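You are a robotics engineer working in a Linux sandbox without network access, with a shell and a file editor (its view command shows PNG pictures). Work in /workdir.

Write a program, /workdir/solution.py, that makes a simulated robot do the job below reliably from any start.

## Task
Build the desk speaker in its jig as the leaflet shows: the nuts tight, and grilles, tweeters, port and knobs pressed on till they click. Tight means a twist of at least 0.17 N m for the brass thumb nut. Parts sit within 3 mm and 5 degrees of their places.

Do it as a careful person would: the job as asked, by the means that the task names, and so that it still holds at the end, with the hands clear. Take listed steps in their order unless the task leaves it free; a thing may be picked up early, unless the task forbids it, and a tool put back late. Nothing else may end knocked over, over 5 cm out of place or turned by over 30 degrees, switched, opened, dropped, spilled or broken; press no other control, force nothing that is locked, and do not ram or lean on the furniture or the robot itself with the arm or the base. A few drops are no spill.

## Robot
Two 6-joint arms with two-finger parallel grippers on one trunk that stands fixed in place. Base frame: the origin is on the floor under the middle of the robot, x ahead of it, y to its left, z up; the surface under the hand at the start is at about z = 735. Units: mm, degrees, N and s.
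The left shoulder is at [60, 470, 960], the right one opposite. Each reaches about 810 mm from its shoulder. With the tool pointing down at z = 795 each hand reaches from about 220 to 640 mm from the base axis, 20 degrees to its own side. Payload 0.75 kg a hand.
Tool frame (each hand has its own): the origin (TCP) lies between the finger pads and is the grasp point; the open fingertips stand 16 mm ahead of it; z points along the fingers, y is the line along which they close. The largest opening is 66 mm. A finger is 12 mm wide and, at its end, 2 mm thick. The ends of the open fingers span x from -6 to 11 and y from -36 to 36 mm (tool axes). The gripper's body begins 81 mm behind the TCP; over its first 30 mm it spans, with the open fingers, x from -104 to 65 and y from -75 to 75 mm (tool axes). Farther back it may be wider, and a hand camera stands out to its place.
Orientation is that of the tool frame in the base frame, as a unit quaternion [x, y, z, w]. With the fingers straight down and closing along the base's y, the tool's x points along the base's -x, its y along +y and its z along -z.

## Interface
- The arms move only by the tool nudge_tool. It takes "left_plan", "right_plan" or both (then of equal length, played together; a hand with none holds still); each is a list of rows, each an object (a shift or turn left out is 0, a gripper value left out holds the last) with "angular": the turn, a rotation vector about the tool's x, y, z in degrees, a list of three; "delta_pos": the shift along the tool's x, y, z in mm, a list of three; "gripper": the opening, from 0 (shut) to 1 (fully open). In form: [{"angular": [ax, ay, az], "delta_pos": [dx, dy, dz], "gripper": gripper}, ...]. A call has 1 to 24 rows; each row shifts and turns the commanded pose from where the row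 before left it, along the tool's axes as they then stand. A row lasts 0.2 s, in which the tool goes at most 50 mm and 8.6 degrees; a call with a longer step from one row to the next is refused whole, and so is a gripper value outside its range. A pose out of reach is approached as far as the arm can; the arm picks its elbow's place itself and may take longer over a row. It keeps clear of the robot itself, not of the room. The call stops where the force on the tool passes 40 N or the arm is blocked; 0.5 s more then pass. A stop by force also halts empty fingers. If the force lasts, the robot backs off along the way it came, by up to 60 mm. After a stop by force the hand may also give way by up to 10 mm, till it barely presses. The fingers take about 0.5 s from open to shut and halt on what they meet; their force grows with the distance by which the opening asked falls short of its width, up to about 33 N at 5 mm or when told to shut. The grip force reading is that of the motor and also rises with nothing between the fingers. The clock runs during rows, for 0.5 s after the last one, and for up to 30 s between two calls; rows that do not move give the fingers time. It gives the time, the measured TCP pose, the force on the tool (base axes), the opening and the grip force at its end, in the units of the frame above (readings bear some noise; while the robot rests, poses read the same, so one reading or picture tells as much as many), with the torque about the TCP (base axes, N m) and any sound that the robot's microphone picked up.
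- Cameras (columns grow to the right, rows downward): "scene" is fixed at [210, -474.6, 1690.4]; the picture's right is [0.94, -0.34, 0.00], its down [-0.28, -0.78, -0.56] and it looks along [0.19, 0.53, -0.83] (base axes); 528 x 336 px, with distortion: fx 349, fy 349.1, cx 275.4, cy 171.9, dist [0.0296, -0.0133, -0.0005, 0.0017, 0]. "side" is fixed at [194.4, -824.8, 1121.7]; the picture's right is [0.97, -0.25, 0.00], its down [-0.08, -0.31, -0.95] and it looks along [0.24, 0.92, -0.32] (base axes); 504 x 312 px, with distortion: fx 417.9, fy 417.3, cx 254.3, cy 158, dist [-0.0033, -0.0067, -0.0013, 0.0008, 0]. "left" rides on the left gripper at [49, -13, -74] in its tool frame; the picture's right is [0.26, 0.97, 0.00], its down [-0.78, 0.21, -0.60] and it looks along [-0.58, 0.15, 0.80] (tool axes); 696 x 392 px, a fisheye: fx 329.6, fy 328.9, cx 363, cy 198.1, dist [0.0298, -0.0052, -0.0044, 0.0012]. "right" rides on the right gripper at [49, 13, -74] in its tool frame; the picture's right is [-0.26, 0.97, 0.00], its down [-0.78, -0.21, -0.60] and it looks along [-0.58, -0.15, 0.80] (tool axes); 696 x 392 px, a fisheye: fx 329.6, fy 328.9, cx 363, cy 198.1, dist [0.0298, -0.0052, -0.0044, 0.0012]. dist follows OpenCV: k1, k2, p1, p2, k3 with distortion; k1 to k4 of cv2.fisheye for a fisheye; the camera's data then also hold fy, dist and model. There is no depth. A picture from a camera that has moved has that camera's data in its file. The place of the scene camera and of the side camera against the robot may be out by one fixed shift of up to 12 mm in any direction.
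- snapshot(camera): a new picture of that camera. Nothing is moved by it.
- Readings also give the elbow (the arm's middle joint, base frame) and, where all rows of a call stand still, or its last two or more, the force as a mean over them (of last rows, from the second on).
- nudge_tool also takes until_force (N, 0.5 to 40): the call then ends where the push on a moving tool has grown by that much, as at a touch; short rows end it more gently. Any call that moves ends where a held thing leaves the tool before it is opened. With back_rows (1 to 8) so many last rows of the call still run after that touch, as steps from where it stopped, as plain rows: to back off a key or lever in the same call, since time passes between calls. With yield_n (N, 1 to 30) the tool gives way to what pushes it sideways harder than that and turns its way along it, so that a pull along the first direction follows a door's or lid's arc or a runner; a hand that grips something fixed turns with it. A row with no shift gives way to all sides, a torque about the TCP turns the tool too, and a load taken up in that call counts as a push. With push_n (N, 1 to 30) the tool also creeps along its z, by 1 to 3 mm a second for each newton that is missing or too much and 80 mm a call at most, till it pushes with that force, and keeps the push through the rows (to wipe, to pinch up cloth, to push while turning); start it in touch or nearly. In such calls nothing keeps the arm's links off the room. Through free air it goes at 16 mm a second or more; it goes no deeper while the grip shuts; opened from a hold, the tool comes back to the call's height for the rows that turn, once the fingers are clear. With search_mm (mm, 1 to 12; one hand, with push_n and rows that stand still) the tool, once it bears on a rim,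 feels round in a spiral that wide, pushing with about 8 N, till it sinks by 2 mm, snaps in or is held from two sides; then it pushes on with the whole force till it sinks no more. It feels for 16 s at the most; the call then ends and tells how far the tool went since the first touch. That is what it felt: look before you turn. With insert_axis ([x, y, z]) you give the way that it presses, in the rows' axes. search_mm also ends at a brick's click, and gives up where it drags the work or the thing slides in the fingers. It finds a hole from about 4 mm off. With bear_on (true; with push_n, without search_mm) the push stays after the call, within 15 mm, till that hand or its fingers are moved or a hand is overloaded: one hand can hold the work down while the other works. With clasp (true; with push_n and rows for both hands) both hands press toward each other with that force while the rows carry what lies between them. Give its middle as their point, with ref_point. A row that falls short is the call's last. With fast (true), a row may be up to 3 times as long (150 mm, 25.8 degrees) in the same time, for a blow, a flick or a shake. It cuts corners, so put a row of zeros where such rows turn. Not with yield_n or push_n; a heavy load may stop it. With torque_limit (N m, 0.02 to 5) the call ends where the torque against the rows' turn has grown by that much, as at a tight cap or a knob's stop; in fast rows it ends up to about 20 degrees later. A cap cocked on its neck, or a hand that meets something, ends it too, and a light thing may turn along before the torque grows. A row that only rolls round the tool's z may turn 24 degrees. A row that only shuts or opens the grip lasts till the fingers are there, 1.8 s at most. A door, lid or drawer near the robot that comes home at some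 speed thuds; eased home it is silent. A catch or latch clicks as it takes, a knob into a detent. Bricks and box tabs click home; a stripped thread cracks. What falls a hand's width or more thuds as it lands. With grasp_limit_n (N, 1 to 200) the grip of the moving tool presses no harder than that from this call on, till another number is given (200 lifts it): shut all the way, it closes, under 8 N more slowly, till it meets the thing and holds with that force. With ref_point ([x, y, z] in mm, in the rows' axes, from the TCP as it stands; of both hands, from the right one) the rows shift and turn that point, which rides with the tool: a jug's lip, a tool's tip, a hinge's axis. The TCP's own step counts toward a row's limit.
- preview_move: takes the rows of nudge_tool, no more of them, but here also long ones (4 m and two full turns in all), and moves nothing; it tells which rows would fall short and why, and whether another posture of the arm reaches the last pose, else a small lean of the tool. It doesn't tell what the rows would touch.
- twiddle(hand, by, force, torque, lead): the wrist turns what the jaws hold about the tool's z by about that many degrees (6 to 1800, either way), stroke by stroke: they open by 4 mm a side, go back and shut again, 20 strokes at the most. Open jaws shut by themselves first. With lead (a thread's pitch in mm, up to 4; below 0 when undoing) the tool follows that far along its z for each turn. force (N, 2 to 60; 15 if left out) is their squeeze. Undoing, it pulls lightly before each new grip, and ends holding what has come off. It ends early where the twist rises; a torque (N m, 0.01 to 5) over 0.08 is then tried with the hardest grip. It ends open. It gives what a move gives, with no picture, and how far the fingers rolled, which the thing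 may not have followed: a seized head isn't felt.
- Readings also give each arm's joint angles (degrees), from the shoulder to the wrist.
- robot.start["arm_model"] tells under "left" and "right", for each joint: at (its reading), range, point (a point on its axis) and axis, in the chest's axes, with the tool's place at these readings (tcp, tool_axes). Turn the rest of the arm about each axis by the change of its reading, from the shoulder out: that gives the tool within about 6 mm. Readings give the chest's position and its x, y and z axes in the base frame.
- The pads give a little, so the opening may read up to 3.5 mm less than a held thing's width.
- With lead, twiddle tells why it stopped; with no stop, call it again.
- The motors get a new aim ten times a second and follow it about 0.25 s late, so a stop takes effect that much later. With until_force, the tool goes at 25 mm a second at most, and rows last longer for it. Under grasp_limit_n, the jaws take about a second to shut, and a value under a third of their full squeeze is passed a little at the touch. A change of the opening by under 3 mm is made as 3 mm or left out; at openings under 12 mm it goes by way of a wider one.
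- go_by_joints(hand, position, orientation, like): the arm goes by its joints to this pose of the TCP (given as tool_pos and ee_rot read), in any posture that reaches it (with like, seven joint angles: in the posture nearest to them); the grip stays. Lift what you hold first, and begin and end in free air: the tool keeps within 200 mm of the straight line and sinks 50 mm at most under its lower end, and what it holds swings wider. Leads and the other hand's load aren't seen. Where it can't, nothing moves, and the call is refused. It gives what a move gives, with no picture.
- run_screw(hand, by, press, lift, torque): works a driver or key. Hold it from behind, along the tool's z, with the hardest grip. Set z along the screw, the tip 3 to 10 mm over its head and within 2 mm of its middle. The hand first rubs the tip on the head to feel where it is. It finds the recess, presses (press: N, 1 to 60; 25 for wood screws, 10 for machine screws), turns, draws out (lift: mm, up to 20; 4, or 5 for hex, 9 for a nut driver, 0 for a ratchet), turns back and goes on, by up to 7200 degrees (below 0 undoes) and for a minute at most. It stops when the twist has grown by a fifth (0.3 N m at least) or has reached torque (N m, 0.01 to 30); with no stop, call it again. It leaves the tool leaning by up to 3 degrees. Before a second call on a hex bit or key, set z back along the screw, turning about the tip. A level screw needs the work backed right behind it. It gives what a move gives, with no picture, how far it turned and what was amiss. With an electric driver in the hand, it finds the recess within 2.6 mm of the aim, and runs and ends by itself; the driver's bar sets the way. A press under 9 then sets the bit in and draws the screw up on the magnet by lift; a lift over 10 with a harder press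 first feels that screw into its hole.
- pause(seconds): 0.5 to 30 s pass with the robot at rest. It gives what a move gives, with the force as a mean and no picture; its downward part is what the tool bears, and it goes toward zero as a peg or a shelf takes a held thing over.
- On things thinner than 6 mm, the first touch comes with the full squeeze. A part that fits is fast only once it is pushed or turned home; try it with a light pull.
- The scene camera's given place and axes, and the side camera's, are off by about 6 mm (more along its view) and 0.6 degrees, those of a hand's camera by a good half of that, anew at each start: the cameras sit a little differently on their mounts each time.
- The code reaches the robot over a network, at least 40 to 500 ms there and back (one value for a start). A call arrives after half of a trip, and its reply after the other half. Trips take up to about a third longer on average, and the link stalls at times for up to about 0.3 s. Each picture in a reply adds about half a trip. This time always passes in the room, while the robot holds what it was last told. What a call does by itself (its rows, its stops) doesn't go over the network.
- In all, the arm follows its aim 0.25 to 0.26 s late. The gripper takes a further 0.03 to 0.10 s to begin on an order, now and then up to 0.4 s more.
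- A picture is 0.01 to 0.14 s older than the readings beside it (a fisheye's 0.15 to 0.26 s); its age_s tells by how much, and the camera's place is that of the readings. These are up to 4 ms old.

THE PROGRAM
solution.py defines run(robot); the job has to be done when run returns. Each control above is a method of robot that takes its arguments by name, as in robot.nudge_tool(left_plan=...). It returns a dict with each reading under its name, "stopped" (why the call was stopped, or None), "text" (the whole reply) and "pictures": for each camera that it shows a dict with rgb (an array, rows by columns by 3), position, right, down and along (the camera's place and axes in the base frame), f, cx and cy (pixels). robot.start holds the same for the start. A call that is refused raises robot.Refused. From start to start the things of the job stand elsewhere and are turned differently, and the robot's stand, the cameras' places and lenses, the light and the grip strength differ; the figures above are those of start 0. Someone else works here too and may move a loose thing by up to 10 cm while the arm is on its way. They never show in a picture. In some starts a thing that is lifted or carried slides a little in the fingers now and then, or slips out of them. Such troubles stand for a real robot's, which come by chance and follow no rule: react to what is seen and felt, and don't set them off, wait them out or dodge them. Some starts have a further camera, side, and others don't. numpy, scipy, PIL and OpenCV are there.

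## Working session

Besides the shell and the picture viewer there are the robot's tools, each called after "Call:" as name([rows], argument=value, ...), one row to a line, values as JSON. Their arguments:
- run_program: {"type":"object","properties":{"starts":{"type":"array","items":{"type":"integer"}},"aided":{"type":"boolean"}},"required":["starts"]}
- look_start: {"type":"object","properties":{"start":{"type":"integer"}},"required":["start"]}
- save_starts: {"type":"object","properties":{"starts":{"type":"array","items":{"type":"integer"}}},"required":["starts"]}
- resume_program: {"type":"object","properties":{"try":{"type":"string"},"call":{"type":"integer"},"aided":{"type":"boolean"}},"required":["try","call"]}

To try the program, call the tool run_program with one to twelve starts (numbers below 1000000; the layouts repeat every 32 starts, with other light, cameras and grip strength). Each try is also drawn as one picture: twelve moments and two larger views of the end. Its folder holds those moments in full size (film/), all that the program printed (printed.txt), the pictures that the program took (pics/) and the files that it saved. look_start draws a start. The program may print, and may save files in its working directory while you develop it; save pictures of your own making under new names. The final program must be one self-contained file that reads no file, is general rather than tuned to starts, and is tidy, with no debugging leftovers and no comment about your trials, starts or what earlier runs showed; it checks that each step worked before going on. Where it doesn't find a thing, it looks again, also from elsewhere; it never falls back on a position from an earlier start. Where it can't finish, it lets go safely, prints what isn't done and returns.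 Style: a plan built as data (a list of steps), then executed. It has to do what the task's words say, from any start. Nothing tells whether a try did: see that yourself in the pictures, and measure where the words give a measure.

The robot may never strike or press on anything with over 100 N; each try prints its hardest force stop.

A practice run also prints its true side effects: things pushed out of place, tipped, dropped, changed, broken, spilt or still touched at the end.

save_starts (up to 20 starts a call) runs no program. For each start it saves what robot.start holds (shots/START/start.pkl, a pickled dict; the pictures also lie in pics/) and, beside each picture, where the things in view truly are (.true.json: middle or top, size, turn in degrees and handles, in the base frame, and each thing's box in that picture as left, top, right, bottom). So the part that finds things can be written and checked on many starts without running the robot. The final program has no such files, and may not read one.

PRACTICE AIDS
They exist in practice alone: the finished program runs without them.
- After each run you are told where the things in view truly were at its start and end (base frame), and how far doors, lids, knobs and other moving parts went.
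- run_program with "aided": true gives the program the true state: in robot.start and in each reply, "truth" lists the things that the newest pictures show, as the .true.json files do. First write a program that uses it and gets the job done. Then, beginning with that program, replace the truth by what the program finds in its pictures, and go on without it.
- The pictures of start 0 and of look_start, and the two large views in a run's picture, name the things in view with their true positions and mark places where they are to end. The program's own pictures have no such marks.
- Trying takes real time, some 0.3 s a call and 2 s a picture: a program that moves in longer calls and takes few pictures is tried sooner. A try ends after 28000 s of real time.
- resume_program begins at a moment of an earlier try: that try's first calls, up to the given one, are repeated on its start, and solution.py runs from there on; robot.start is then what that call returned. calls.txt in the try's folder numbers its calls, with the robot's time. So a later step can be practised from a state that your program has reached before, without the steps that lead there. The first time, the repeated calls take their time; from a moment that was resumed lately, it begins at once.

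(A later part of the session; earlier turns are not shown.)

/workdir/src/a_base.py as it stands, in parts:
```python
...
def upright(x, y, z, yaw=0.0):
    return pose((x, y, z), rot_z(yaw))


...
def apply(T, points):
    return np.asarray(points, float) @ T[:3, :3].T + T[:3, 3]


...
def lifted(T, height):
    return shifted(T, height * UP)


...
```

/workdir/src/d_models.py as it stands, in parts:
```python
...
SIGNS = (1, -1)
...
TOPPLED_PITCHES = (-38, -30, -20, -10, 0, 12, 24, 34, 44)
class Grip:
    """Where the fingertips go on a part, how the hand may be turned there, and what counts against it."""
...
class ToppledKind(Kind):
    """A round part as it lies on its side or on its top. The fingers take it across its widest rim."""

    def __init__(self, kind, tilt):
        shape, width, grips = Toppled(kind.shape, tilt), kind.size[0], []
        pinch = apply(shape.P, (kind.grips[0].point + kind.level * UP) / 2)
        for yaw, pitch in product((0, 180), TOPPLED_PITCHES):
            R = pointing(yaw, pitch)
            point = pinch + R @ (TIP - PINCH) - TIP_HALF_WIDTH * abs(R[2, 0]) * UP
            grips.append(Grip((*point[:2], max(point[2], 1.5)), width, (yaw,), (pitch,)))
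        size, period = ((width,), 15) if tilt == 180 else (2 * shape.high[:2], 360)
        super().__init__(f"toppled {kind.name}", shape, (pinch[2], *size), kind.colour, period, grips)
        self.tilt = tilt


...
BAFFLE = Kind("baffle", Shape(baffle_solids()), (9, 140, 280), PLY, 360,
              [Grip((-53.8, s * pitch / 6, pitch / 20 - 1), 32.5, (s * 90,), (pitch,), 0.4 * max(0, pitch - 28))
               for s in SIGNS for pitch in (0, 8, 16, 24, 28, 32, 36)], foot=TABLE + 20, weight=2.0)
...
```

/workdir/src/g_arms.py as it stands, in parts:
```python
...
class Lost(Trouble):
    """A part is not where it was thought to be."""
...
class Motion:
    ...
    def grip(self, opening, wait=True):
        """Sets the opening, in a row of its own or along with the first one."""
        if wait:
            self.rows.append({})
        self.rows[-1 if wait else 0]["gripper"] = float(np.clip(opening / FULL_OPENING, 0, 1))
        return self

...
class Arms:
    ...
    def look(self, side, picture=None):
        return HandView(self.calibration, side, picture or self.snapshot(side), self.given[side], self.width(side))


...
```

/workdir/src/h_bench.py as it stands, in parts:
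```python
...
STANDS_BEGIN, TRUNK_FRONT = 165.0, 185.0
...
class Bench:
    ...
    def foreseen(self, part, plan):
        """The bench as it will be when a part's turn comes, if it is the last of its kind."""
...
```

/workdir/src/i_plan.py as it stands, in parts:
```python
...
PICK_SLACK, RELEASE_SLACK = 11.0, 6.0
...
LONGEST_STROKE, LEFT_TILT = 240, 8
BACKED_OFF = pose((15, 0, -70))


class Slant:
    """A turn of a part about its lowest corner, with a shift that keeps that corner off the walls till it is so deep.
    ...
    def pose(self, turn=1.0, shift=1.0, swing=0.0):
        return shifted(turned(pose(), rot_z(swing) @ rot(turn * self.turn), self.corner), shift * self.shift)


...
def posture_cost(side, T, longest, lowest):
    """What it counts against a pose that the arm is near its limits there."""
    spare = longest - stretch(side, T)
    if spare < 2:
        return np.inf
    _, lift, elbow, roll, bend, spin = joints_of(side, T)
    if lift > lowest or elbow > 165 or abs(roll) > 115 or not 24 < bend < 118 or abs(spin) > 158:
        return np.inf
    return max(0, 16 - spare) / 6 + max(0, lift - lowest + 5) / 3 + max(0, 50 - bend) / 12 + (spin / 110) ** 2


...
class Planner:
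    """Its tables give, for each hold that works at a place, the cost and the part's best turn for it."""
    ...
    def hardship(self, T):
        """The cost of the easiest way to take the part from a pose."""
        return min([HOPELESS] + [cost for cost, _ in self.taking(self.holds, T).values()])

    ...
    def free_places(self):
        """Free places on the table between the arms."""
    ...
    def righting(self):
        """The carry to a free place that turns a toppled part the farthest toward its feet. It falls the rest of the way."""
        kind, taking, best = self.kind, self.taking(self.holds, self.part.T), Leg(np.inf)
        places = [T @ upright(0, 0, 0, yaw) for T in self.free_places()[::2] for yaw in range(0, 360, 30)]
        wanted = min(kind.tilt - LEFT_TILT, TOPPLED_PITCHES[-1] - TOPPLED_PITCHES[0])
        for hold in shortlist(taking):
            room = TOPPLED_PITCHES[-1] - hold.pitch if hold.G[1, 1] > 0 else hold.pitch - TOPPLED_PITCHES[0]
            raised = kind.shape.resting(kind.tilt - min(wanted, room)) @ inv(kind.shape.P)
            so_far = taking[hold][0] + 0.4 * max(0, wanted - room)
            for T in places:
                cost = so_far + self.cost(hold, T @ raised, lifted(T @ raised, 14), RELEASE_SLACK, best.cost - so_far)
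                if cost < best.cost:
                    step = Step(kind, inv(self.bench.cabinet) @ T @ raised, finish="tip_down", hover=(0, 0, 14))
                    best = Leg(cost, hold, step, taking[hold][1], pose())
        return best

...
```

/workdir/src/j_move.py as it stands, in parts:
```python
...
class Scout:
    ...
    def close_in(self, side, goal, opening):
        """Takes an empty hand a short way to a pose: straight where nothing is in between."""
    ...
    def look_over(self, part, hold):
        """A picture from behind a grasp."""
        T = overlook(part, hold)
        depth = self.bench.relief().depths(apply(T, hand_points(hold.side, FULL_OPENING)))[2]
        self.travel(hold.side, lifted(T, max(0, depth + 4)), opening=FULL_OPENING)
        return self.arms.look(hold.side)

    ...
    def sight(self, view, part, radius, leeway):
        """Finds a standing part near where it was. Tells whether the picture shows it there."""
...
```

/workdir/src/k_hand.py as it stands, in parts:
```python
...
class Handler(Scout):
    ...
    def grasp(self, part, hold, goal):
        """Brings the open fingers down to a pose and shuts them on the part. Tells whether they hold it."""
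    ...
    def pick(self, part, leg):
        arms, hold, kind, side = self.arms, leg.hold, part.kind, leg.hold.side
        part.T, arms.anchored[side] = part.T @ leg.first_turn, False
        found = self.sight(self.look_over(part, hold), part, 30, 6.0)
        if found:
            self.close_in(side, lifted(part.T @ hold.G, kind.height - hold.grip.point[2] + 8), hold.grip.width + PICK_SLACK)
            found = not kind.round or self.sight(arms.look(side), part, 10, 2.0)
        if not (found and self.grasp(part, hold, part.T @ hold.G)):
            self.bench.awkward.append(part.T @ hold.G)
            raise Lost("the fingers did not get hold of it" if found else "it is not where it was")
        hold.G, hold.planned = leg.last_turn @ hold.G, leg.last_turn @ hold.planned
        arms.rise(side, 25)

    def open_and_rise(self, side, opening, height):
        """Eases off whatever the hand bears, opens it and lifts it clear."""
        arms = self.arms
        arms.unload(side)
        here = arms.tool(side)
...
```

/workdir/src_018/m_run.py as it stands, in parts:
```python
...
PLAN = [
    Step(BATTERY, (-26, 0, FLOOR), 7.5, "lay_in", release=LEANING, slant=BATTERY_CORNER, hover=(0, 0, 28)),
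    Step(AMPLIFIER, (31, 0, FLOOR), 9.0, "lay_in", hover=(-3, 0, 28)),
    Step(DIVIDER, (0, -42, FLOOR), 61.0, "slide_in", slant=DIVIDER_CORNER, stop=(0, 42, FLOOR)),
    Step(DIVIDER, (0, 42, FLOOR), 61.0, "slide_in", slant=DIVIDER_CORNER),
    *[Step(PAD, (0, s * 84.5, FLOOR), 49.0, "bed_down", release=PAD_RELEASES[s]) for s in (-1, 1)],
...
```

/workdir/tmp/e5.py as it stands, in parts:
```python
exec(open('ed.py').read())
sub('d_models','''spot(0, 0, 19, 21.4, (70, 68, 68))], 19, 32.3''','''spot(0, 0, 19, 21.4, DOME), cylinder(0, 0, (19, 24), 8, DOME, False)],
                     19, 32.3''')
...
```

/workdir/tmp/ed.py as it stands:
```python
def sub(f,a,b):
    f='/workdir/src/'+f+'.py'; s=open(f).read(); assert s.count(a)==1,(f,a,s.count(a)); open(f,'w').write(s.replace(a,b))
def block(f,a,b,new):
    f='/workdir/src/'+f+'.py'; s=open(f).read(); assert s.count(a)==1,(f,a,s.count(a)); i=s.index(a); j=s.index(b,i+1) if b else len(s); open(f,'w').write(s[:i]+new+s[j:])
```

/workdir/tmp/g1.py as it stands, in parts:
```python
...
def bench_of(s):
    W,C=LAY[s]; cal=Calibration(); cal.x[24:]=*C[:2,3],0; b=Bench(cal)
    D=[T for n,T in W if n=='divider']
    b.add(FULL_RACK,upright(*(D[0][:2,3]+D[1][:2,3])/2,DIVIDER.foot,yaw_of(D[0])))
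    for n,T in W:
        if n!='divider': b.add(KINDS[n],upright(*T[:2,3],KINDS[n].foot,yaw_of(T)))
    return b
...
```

```bash
cd /workdir/tmp; cat > e6.py <<'E'
exec(open('ed.py').read())
sub('i_plan','''    if spare < 2:
        return np.inf
''','''    x, y, _ = apply(T, HAND_CORNERS).T
    if spare < 2 or np.any((x < SHOULDER_MOUNT[0]) & (np.abs(y) > SHOULDER_MOUNT[1])):
        return np.inf
''')
sub('i_plan','''BACKED_OFF = pose((15, 0, -70))
''','''BACKED_OFF = pose((15, 0, -70))
SHOULDER_MOUNT = (174.0, 362.0)  # it reaches so far ahead, from so far aside on
HAND_CORNERS = [(x, s * y, z) for x, y, z in ((76, 30, -85), (34, 75, -81), (-32, 75, -81), (-104, 25, -98)) for s in SIGNS]
''')
block('k_hand','        found = self.sight(self.look_over(part, hold), part, 30, 6.0)','        hold.G, hold.planned = leg.last_turn','''        self.bench.awkward.append(part.T @ hold.G)
        found = self.sight(self.look_over(part, hold), part, 30, 6.0)
        if found:
            self.close_in(side, lifted(part.T @ hold.G, kind.height - hold.grip.point[2] + 8), hold.grip.width + PICK_SLACK)
            found = not (kind.round or kind.tilt) or self.sight(arms.look(side), part, 10, 2.0)
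        if not (found and self.grasp(part, hold, part.T @ hold.G)):
            raise Lost("the fingers did not get hold of it" if found else "it is not where it was")
        self.bench.awkward.pop()
''')
sub('d_models','''        size, period = ((width,), 15)''','''        if 80 < tilt < 100:
            grips.append(Grip((0, 0, width / 2 - 5), 2 * shape.high[0], (90, -90)))
        size, period = ((width,), 15)''')
sub('d_models','''The fingers take it across its widest rim."""''','''The fingers take it across its widest rim, or by its ends."""''')
sub('i_plan','''            room = TOPPLED_PITCHES[-1] - hold.pitch if hold.G[1, 1] > 0 else hold.pitch - TOPPLED_PITCHES[0]
''','''            room = {1: TOPPLED_PITCHES[-1] - hold.pitch, -1: hold.pitch - TOPPLED_PITCHES[0], 0: 0}[round(hold.G[1, 1])]
''')
sub('i_plan','''        places = [T @ upright(0, 0, 0, yaw) for T in self.free_places()[::2] for yaw in range(0, 360, 30)]
''','''        places = [T @ upright(0, 0, 0, yaw) for T in self.free_places()[::2] if T[0, 3] > TRUNK_FRONT + 75
                  for yaw in range(0, 360, 30)]
''')
E
python e6.py; cat > g5.py <<'E'
from g1 import *
# cost of the easiest pick for every part of every layout
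for s in range(32):
    b=bench_of(s); out=[]
    for p in b.parts:
        if p.T[0,3]<330 and abs(p.T[1,3])>250 and p.kind is not BAFFLE:
            P=Planner(b.foreseen(p,PLAN),p); out.append('%s%s %.1f'%(p.kind.name,p.T[:2,3].round().astype(int).tolist(),P.hardship(p.T)))
    if out: print(s,*out)
E
python g5.py; awk '/LEG divider/{c++} c>=1' ../runs/018_start36/trace.txt | awk '/LEG pad/{exit} 1' | grep -v -E " (host|sight|down|settle|shut) " | cut -c1-170 | head -90
```

```text
0 battery[319, 266] 1.3 grille[301, -252] 1.1
3 nut[314, -314] 1.4
4 driver[326, -327] 0.8
7 amplifier[288, 324] 0.4
8 battery[294, 311] 1.5 tweeter[328, -447] 1.3
9 battery[320, 463] 3.3
10 nut[281, -368] 1.9 port[322, -283] 0.3
12 amplifier[299, 304] 0.3 tweeter[311, -308] 1.1
14 driver[298, -335] 1.0
15 nut[311, -391] 1.7 tweeter[290, -335] 1.4
16 grille[328, -512] 1.6 tweeter[283, -407] 1.6 port[287, -281] 0.5
18 driver[301, -267] 0.7 knob[326, -418] 1.6
20 battery[307, 322] 1.4
21 driver[323, -436] 1.1
22 driver[324, -383] 1.0 port[313, -289] 0.4
23 battery[250, 385] 4.3 nut[301, -278] 1.3 port[281, -344] 0.7
24 battery[327, 392] 1.7
27 battery[295, 278] 1.3 tweeter[271, -360] 1.6
28 driver[323, -255] 0.6
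29 battery[290, 346] 2.1 knob[292, -307] 1.5
31 battery[311, 261] 1.0 tweeter[319, -342] 1.2
69 168s LEG divider 2.91 slide_in left 16 0 [543.2 282.3 740.0] -90.32 [475.0 -11.7 743.1] -0.06
80 192s held divider 0.73 75 [2.88 -0.37 -1.48 0.34 0.77 -0.32] 0.89 [3.68 -0.93 -5.00 0.05 -0.39 -0.18]
80 192s line up [2.79 1.00 -4.70 0.12 0.21 0.35]
81 195s feed 67.19 [-0.56 -0.40 67.0 0.14 -0.09 -0.28]
82 197s feed 62.50 [-1.33 1.55 59.3 0.48 0.24 0.00]
83 199s feed 54.78 [-0.57 1.07 54.0 0.41 0.28 -0.05]
84 201s feed 50.00 [0.02 1.75 47.9 0.36 -0.32 0.10]
84 201s corner in [-0.21 -0.32 47.5 0.36 -0.32 0.10]
85 206s dipped [-3.78 -3.47 53.6 -0.45 0.10 -0.76]
86 208s feed 49.07 [1.24 -1.31 52.9 -0.37 -0.41 -0.11]
86 208s catches [0, 1]
91 219s feed 6.00 [0.56 -1.12 8.39 -0.19 -0.19 -0.21]
92 221s feed 3.89 [1.20 -1.52 8.37 -0.21 -0.37 -0.36]
93 223s press 9 [5.57 0.75 -3.58 0.01 1.01 0.61] [-2.9, 2.9, 9.0]
94 225s squared [6.31 -0.41 4.64 -0.11 0.82 0.41]
99 233s held divider 0.71 75 [-1.83 0.66 -0.04 0.02 0.02 -0.50] 0.85 [-2.02 0.10 -6.31 0.02 -0.89 -0.25]
99 233s line up [-3.07 -0.04 -11.4 0.34 1.26 -0.10]
101 236s held divider 0.88 88 [0.18 -0.01 -0.31 0.01 -0.00 -0.16] 0.88 [0.32 -0.30 -1.57 -0.19 -0.57 0.10]
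101 236s line up [0.16 0.91 -0.14 -0.08 0.09 -0.22]
102 238s feed 62.64 [0.50 0.41 62.6 0.04 -0.23 0.22]
103 240s feed 58.08 [-0.43 0.42 56.4 0.47 0.05 -0.24]
104 242s feed 51.93 [0.01 2.32 49.1 0.45 0.25 0.11]
105 244s feed 50.00 [0.25 0.93 48.6 -0.02 -0.09 0.05]
105 244s corner in [0.20 0.02 48.5 -0.02 -0.09 0.05]
106 249s dipped [-3.32 -3.75 52.9 -0.26 -0.03 -0.80]
107 251s feed 48.40 [0.70 -1.39 52.5 -0.14 -0.33 -0.09]
107 251s catches [0, 2]
112 262s feed 6.00 [0.02 -1.04 8.61 0.24 -0.04 -0.18]
113 264s press 9 [5.31 0.52 -3.59 -0.26 1.15 0.60] [-3.1, 3.2, 9.0]
114 266s squared [4.67 -0.34 4.42 0.10 1.31 0.50]
119 274s held divider 0.67 72 [-1.86 0.49 0.26 -0.08 -0.84 -0.63] 0.90 [-1.55 -0.18 -7.15 -0.13 -2.76 -0.33]
119 274s line up [-5.61 -0.33 -12.7 -0.07 3.00 -0.52]
121 277s held divider 0.89 87 [-0.18 -0.01 -0.09 -0.00 -0.39 0.13] 0.91 [-0.06 -0.19 -0.94 -0.13 -0.70 0.25]
121 277s line up [-0.45 1.10 0.24 -0.12 0.25 0.20]
122 279s feed 62.26 [-0.51 -0.45 61.7 0.01 -0.21 -0.14]
123 281s feed 57.21 [-0.91 -0.25 56.0 -0.16 -0.08 0.05]
124 283s feed 51.51 [0.76 -0.23 51.9 -0.17 -0.04 0.03]
125 285s feed 50.00 [0.71 0.56 50.2 0.16 -0.25 0.03]
125 285s corner in [0.52 -0.15 50.0 0.16 -0.25 0.03]
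126 290s dipped [-2.88 -2.87 53.5 -0.45 -0.20 -0.48]
127 292s feed 48.99 [0.75 -1.96 52.6 -0.22 -0.51 0.13]
127 292s catches [0, 3]
132 303s feed 6.00 [1.02 -0.89 10.7 0.01 -0.48 -0.45]
133 306s press 9 [5.70 0.17 -3.18 -0.07 1.16 0.59] [-3.2, 3.0, 9.2]
134 307s squared [7.16 -1.05 7.44 -0.27 0.47 0.39]
139 315s held divider 0.55 60 [-3.37 0.82 0.86 -0.17 -1.25 -0.20] 0.80 [-2.00 -0.17 -10.8 -0.27 -6.70 -0.17]
139 315s line up [-8.09 0.39 -18.7 -0.16 6.69 -0.10]
141 318s held divider 0.90 87 [-0.02 0.03 -0.11 0.12 -0.23 -0.09] 0.91 [-0.00 -0.01 -0.45 0.08 -0.38 -0.06]
141 318s line up [-0.20 0.51 -0.28 0.09 0.25 -0.00]
142 321s feed 62.78 [0.48 -1.37 66.0 -0.18 -0.14 -0.25]
143 322s lean [-2.27 3.01 62.0 -0.04 0.90 0.68]
144 324s feed 57.54 [0.74 -0.21 63.3 -0.32 -0.33 0.03]
145 326s lean [-2.28 -1.10 61.8 -0.24 0.71 0.09]
145 326s catches [1, 3]
150 336s feed 6.00 [0.21 -1.11 9.62 0.06 -0.30 -0.35]
151 338s press 9 [4.62 0.29 -3.06 -0.20 1.02 0.59] [-2.4, 2.6, 9.9]
152 340s squared [4.31 -1.86 6.16 -0.40 0.86 0.34]
157 348s held divider 0.69 71 [-1.86 0.79 -0.07 -0.03 0.35 -0.47] 0.85 [-1.34 0.03 -6.86 -0.26 -1.92 -0.19]
157 348s line up [-3.53 0.57 -10.2 -0.32 1.84 -0.18]
159 351s held divider 0.81 78 [0.11 -0.00 -0.31 0.13 0.52 -0.10] 0.82 [0.34 -0.20 -1.54 -0.03 0.22 -0.06]
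159 351s line up [2.19 -1.06 4.55 -0.37 -0.72 -0.01]
161 353s held divider 0.85 83 [-0.16 0.10 -0.10 0.03 -0.15 -0.12] 0.86 [-0.36 -0.06 -1.34 0.01 -0.17 0.08]
161 353s line up [-1.08 -0.52 0.64 0.17 0.27 -0.28]
162 356s feed 61.85 [-0.27 1.71 59.6 0.48 0.09 -0.24]
163 358s feed 55.12 [0.02 0.84 52.9 0.43 0.12 -0.19]
164 360s feed 50.00 [0.12 -0.02 52.2 0.20 0.03 -0.25]
164 360s corner in [0.14 -0.16 52.2 0.20 0.03 -0.25]
165 366s dipped [-2.27 -3.53 53.6 -0.48 -0.26 -0.44]
166 367s feed 49.15 [0.23 -1.69 52.5 -0.24 -0.47 -0.11]
166 367s catches [1, 4]
171 378s feed 6.00 [0.86 -0.94 9.77 -0.14 -0.41 -0.39]
172 381s press 9 [4.99 0.80 -2.99 -0.32 1.07 0.68] [-2.9, 3.2, 9.6]
173 382s squared [5.30 0.22 6.15 -0.39 0.92 0.44]
178 390s held divider 0.68 71 [-2.04 0.85 0.10 0.20 -1.15 -1.13] 0.84 [-2.55 0.13 -7.22 0.01 -3.45 -0.31]
178 390s line up [-6.03 -1.05 -13.1 0.22 3.65 0.03]
180 393s held divider 0.87 84 [0.15 -0.01 -0.25 0.01 -0.08 -0.08] 0.87 [0.43 -0.28 -1.74 -0.19 -0.57 0.00]
180 393s line up [0.38 -0.09 0.58 0.03 0.24 0.06]
181 396s feed 61.92 [0.13 -0.13 62.0 0.18 0.04 0.17]
182 398s feed 57.48 [1.44 0.53 57.9 -0.12 -0.01 -0.01]
183 400s feed 53.36 [1.50 0.50 54.5 0.22 -0.35 0.03]
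184 401s feed 50.00 [0.61 -0.98 51.3 -0.34 -0.25 0.35]
184 401s corner in [0.46 0.25 51.0 -0.34 -0.25 0.35]
185 407s dipped [-2.09 -3.51 54.1 -0.30 -0.31 -0.49]
186 409s feed 49.59 [0.07 -1.93 53.0 -0.40 -0.33 0.31]
186 409s catches [1, 5]
191 420s feed 6.00 [0.30 -0.44 9.84 -0.02 -0.18 -0.63]
192 422s press 9 [5.49 0.97 -3.39 -0.39 0.95 0.74] [-1.8, 2.5, 9.8]
193 424s squared [5.65 0.20 5.80 -0.56 0.71 0.04]
198 432s held divider 0.64 66 [-2.88 0.77 0.48 0.06 -1.07 -0.44] 0.88 [-1.56 -0.10 -6.71 -0.33 -4.56 -0.19]
198 432s line up [-5.21 0.75 -10.7 -0.34 4.42 -0.32]
```

```bash
cd /workdir; ls; wc -l src/*; ls runs | tail -30; cat tmp/build.py; cat tmp/devtail.py
```

```text
pics
runs
shots
solution.py
src
src_008
src_013
src_014
src_015
src_016
src_017
src_018
start0
tmp
   103 src/a_base.py
   195 src/b_shape.py
   165 src/c_view.py
   223 src/d_models.py
   166 src/e_kin.py
   102 src/f_find.py
   266 src/g_arms.py
   226 src/h_bench.py
   206 src/i_plan.py
   101 src/i_sweep.py
   235 src/j_move.py
   221 src/k_hand.py
   393 src/l_work.py
    44 src/m_run.py
  2646 total
016_start28
016_start29
016_start30
016_start31
016_start6
016_start8
017_start0
017_start11
017_start12
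017_start13
017_start14
017_start15
017_start19
017_start2
017_start21
017_start26
017_start6
017_start7
018_start32
018_start33
018_start34
018_start35
018_start36
018_start37
018_start39
018_start41
018_start45
018_start48
018_start51
018_start55
"""build.py [final] [start:steps ...]"""
import sys,glob,pickle,re,ast
src=''.join(open(f).read() for f in sorted(glob.glob('/workdir/src/[a-z]_*.py')))
if sys.argv[1:2]==['final']:
    lines=src.split('\n'); drop=set()
    for n in ast.walk(ast.parse(src)):
        if isinstance(n,ast.Expr) and isinstance(n.value,ast.Call) and getattr(n.value.func,'id','').startswith('trace'): drop|=set(range(n.lineno-1,n.end_lineno))
    src='\n'.join(l for i,l in enumerate(lines) if i not in drop)
else:
    steps={}
    for a in sys.argv[1:]:
        s,l,*v=a.split(':'); st=pickle.load(open(f'/workdir/shots/{s}/start.pkl','rb')) if s!='x' else {'left_tool_pos':(0,0,0)}
        steps[tuple(round(v) for v in st['left_tool_pos'])]=([int(i) for i in l.split(',') if i] if l!='all' else list(range(20)),v)
    src+=open('/workdir/tmp/devtail.py').read()+f'\n\n_STEPS = {steps}\n'
compile(src,'solution.py','exec'); open('/workdir/solution.py','w').write(src)


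# ---- development only ----
import pickle as _pickle, traceback as _traceback, time as _time
np.set_printoptions(suppress=True, precision=2, linewidth=250)
_LOG, _STATE = [], {"calls": 0, "time": 0.0, "file": None}


def _short(x):
    if isinstance(x, (float, np.floating)): return "%.2f" % x
    if isinstance(x, np.ndarray): return "[" + " ".join("%.1f" % v if abs(v) >= 10 else "%.2f" % v for v in x.ravel()) + "]"
    if isinstance(x, tuple): return "(" + " ".join(map(_short, x)) + ")"
    return str(x)


def trace(*a):
    if _STATE["file"] is None: _STATE["file"] = open("trace.txt", "w")
    print("%d %.0fs" % (_STATE["calls"], _STATE["time"]), *map(_short, a), file=_STATE["file"], flush=True)


def trace_fit(tag, view, things, others=()):
    im = (255 * (np.clip(view.image, 0, 255) / 255.) ** .8 * np.where(view.free, 1, .8)[..., None]).astype(np.uint8)[..., ::-1]
    z = cv2.warpAffine(im, np.array([[2, 0, 0], [0, 2, 0]], float), (1392, 784), flags=cv2.INTER_CUBIC)
    for sh, T in things:
        rows, st = sh.seen(view, T, [o for o in others if o[1] is not T], most=5000)
        if not len(rows): continue
        px, n = view.normals(apply(T, rows[:, :3]), rows[:, 3:6] @ T[:3, :3].T); off, m = view.edge_offsets(px, n, st, 2)
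        for p, o, k in zip(px, off, m):
            cv2.circle(z, tuple(np.rint(p * 32).astype(int)), 18, (0, 255, 0) if abs(o) < 1 and k > .02 else (255, 0, 255), -1, cv2.LINE_AA, 4)
    cv2.imwrite("o%04d_%s.jpg" % (_STATE["calls"], tag), z, [cv2.IMWRITE_JPEG_QUALITY, 85])
    _LOG.append(dict(fit=tag, call=_STATE["calls"], side=view.side, q=view.q, cam=view.T, tool=view.tool, poses=[T for _, T in things]))


class _Proxy:
    def __init__(self, robot):
        self._robot, self.start, self.Refused = robot, robot.start, robot.Refused
        _LOG.append(dict(start=self._slim(robot.start)))

    @staticmethod
    def _slim(r):
        r = dict(r)
        if r.get("pictures"): r["pictures"] = {c: {k: v for k, v in p.items() if k != "rgb"} for c, p in r["pictures"].items()}
        return r

    def __getattr__(self, name):
        def call(**kw):
            _STATE["calls"] += 1
            if _STATE["time"] > _STATE.get("limit", 2750): raise RuntimeError("time limit")
            try: r = getattr(self._robot, name)(**kw)
            except self.Refused as e:
                trace("REFUSED", name, str(e)[:200]); _LOG.append(dict(name=name, kw=kw, refused=str(e))); raise
            _STATE["time"] = r.get("time", _STATE["time"])
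            _LOG.append(dict(name=name, kw=kw, reply=self._slim(r)))
            odd = [l for l in r["text"].split("\n") if l and not (l.startswith(("left_", "right_", "chest", "time", "stops so far")) or "joints allow" in l)]
            if name != "snapshot" and (odd or r.get("stopped")): trace("SAID", name, r.get("stopped"), " | ".join(odd)[:420])
            return r
        return call


_FULL = list(PLAN)


def _variant_short():
    _STATE["limit"] = 900


def _run(robot):
    builder = Builder(robot)
    builder.survey()
    try: builder.prepare(_FULL)
    except Trouble as trouble:
        print(trouble); trace("FAILED prepare", trouble)
        with suppress(Trouble): builder.put_down()
    for step in PLAN:
        try:
            builder.fit(step)
        except Trouble as trouble:
            print(trouble); trace("FAILED", step.kind.name, trouble)
            with suppress(Trouble): builder.put_down()
    builder.withdraw()


def run(robot):
    global PLAN
    key = tuple(round(v) for v in robot.start["left_tool_pos"])
    near = [k for k in _STEPS if np.abs(np.subtract(k, key)).max() < 3] or [k for k in _STEPS if k == (0, 0, 0)]
    if near:
        PLAN = [PLAN[i] for i in _STEPS[near[0]][0]]
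        for name in _STEPS[near[0]][1]: globals()['_variant_' + name]()
    began = _time.time()
    try: _run(_Proxy(robot))
    except Exception: print(_traceback.format_exc()[-900:])
    finally:
        print("robot %.0f s, real %.0f s, %d calls" % (_STATE["time"], _time.time() - began, _STATE["calls"]))
        _pickle.dump(_LOG, open("log.pkl", "wb"))
```

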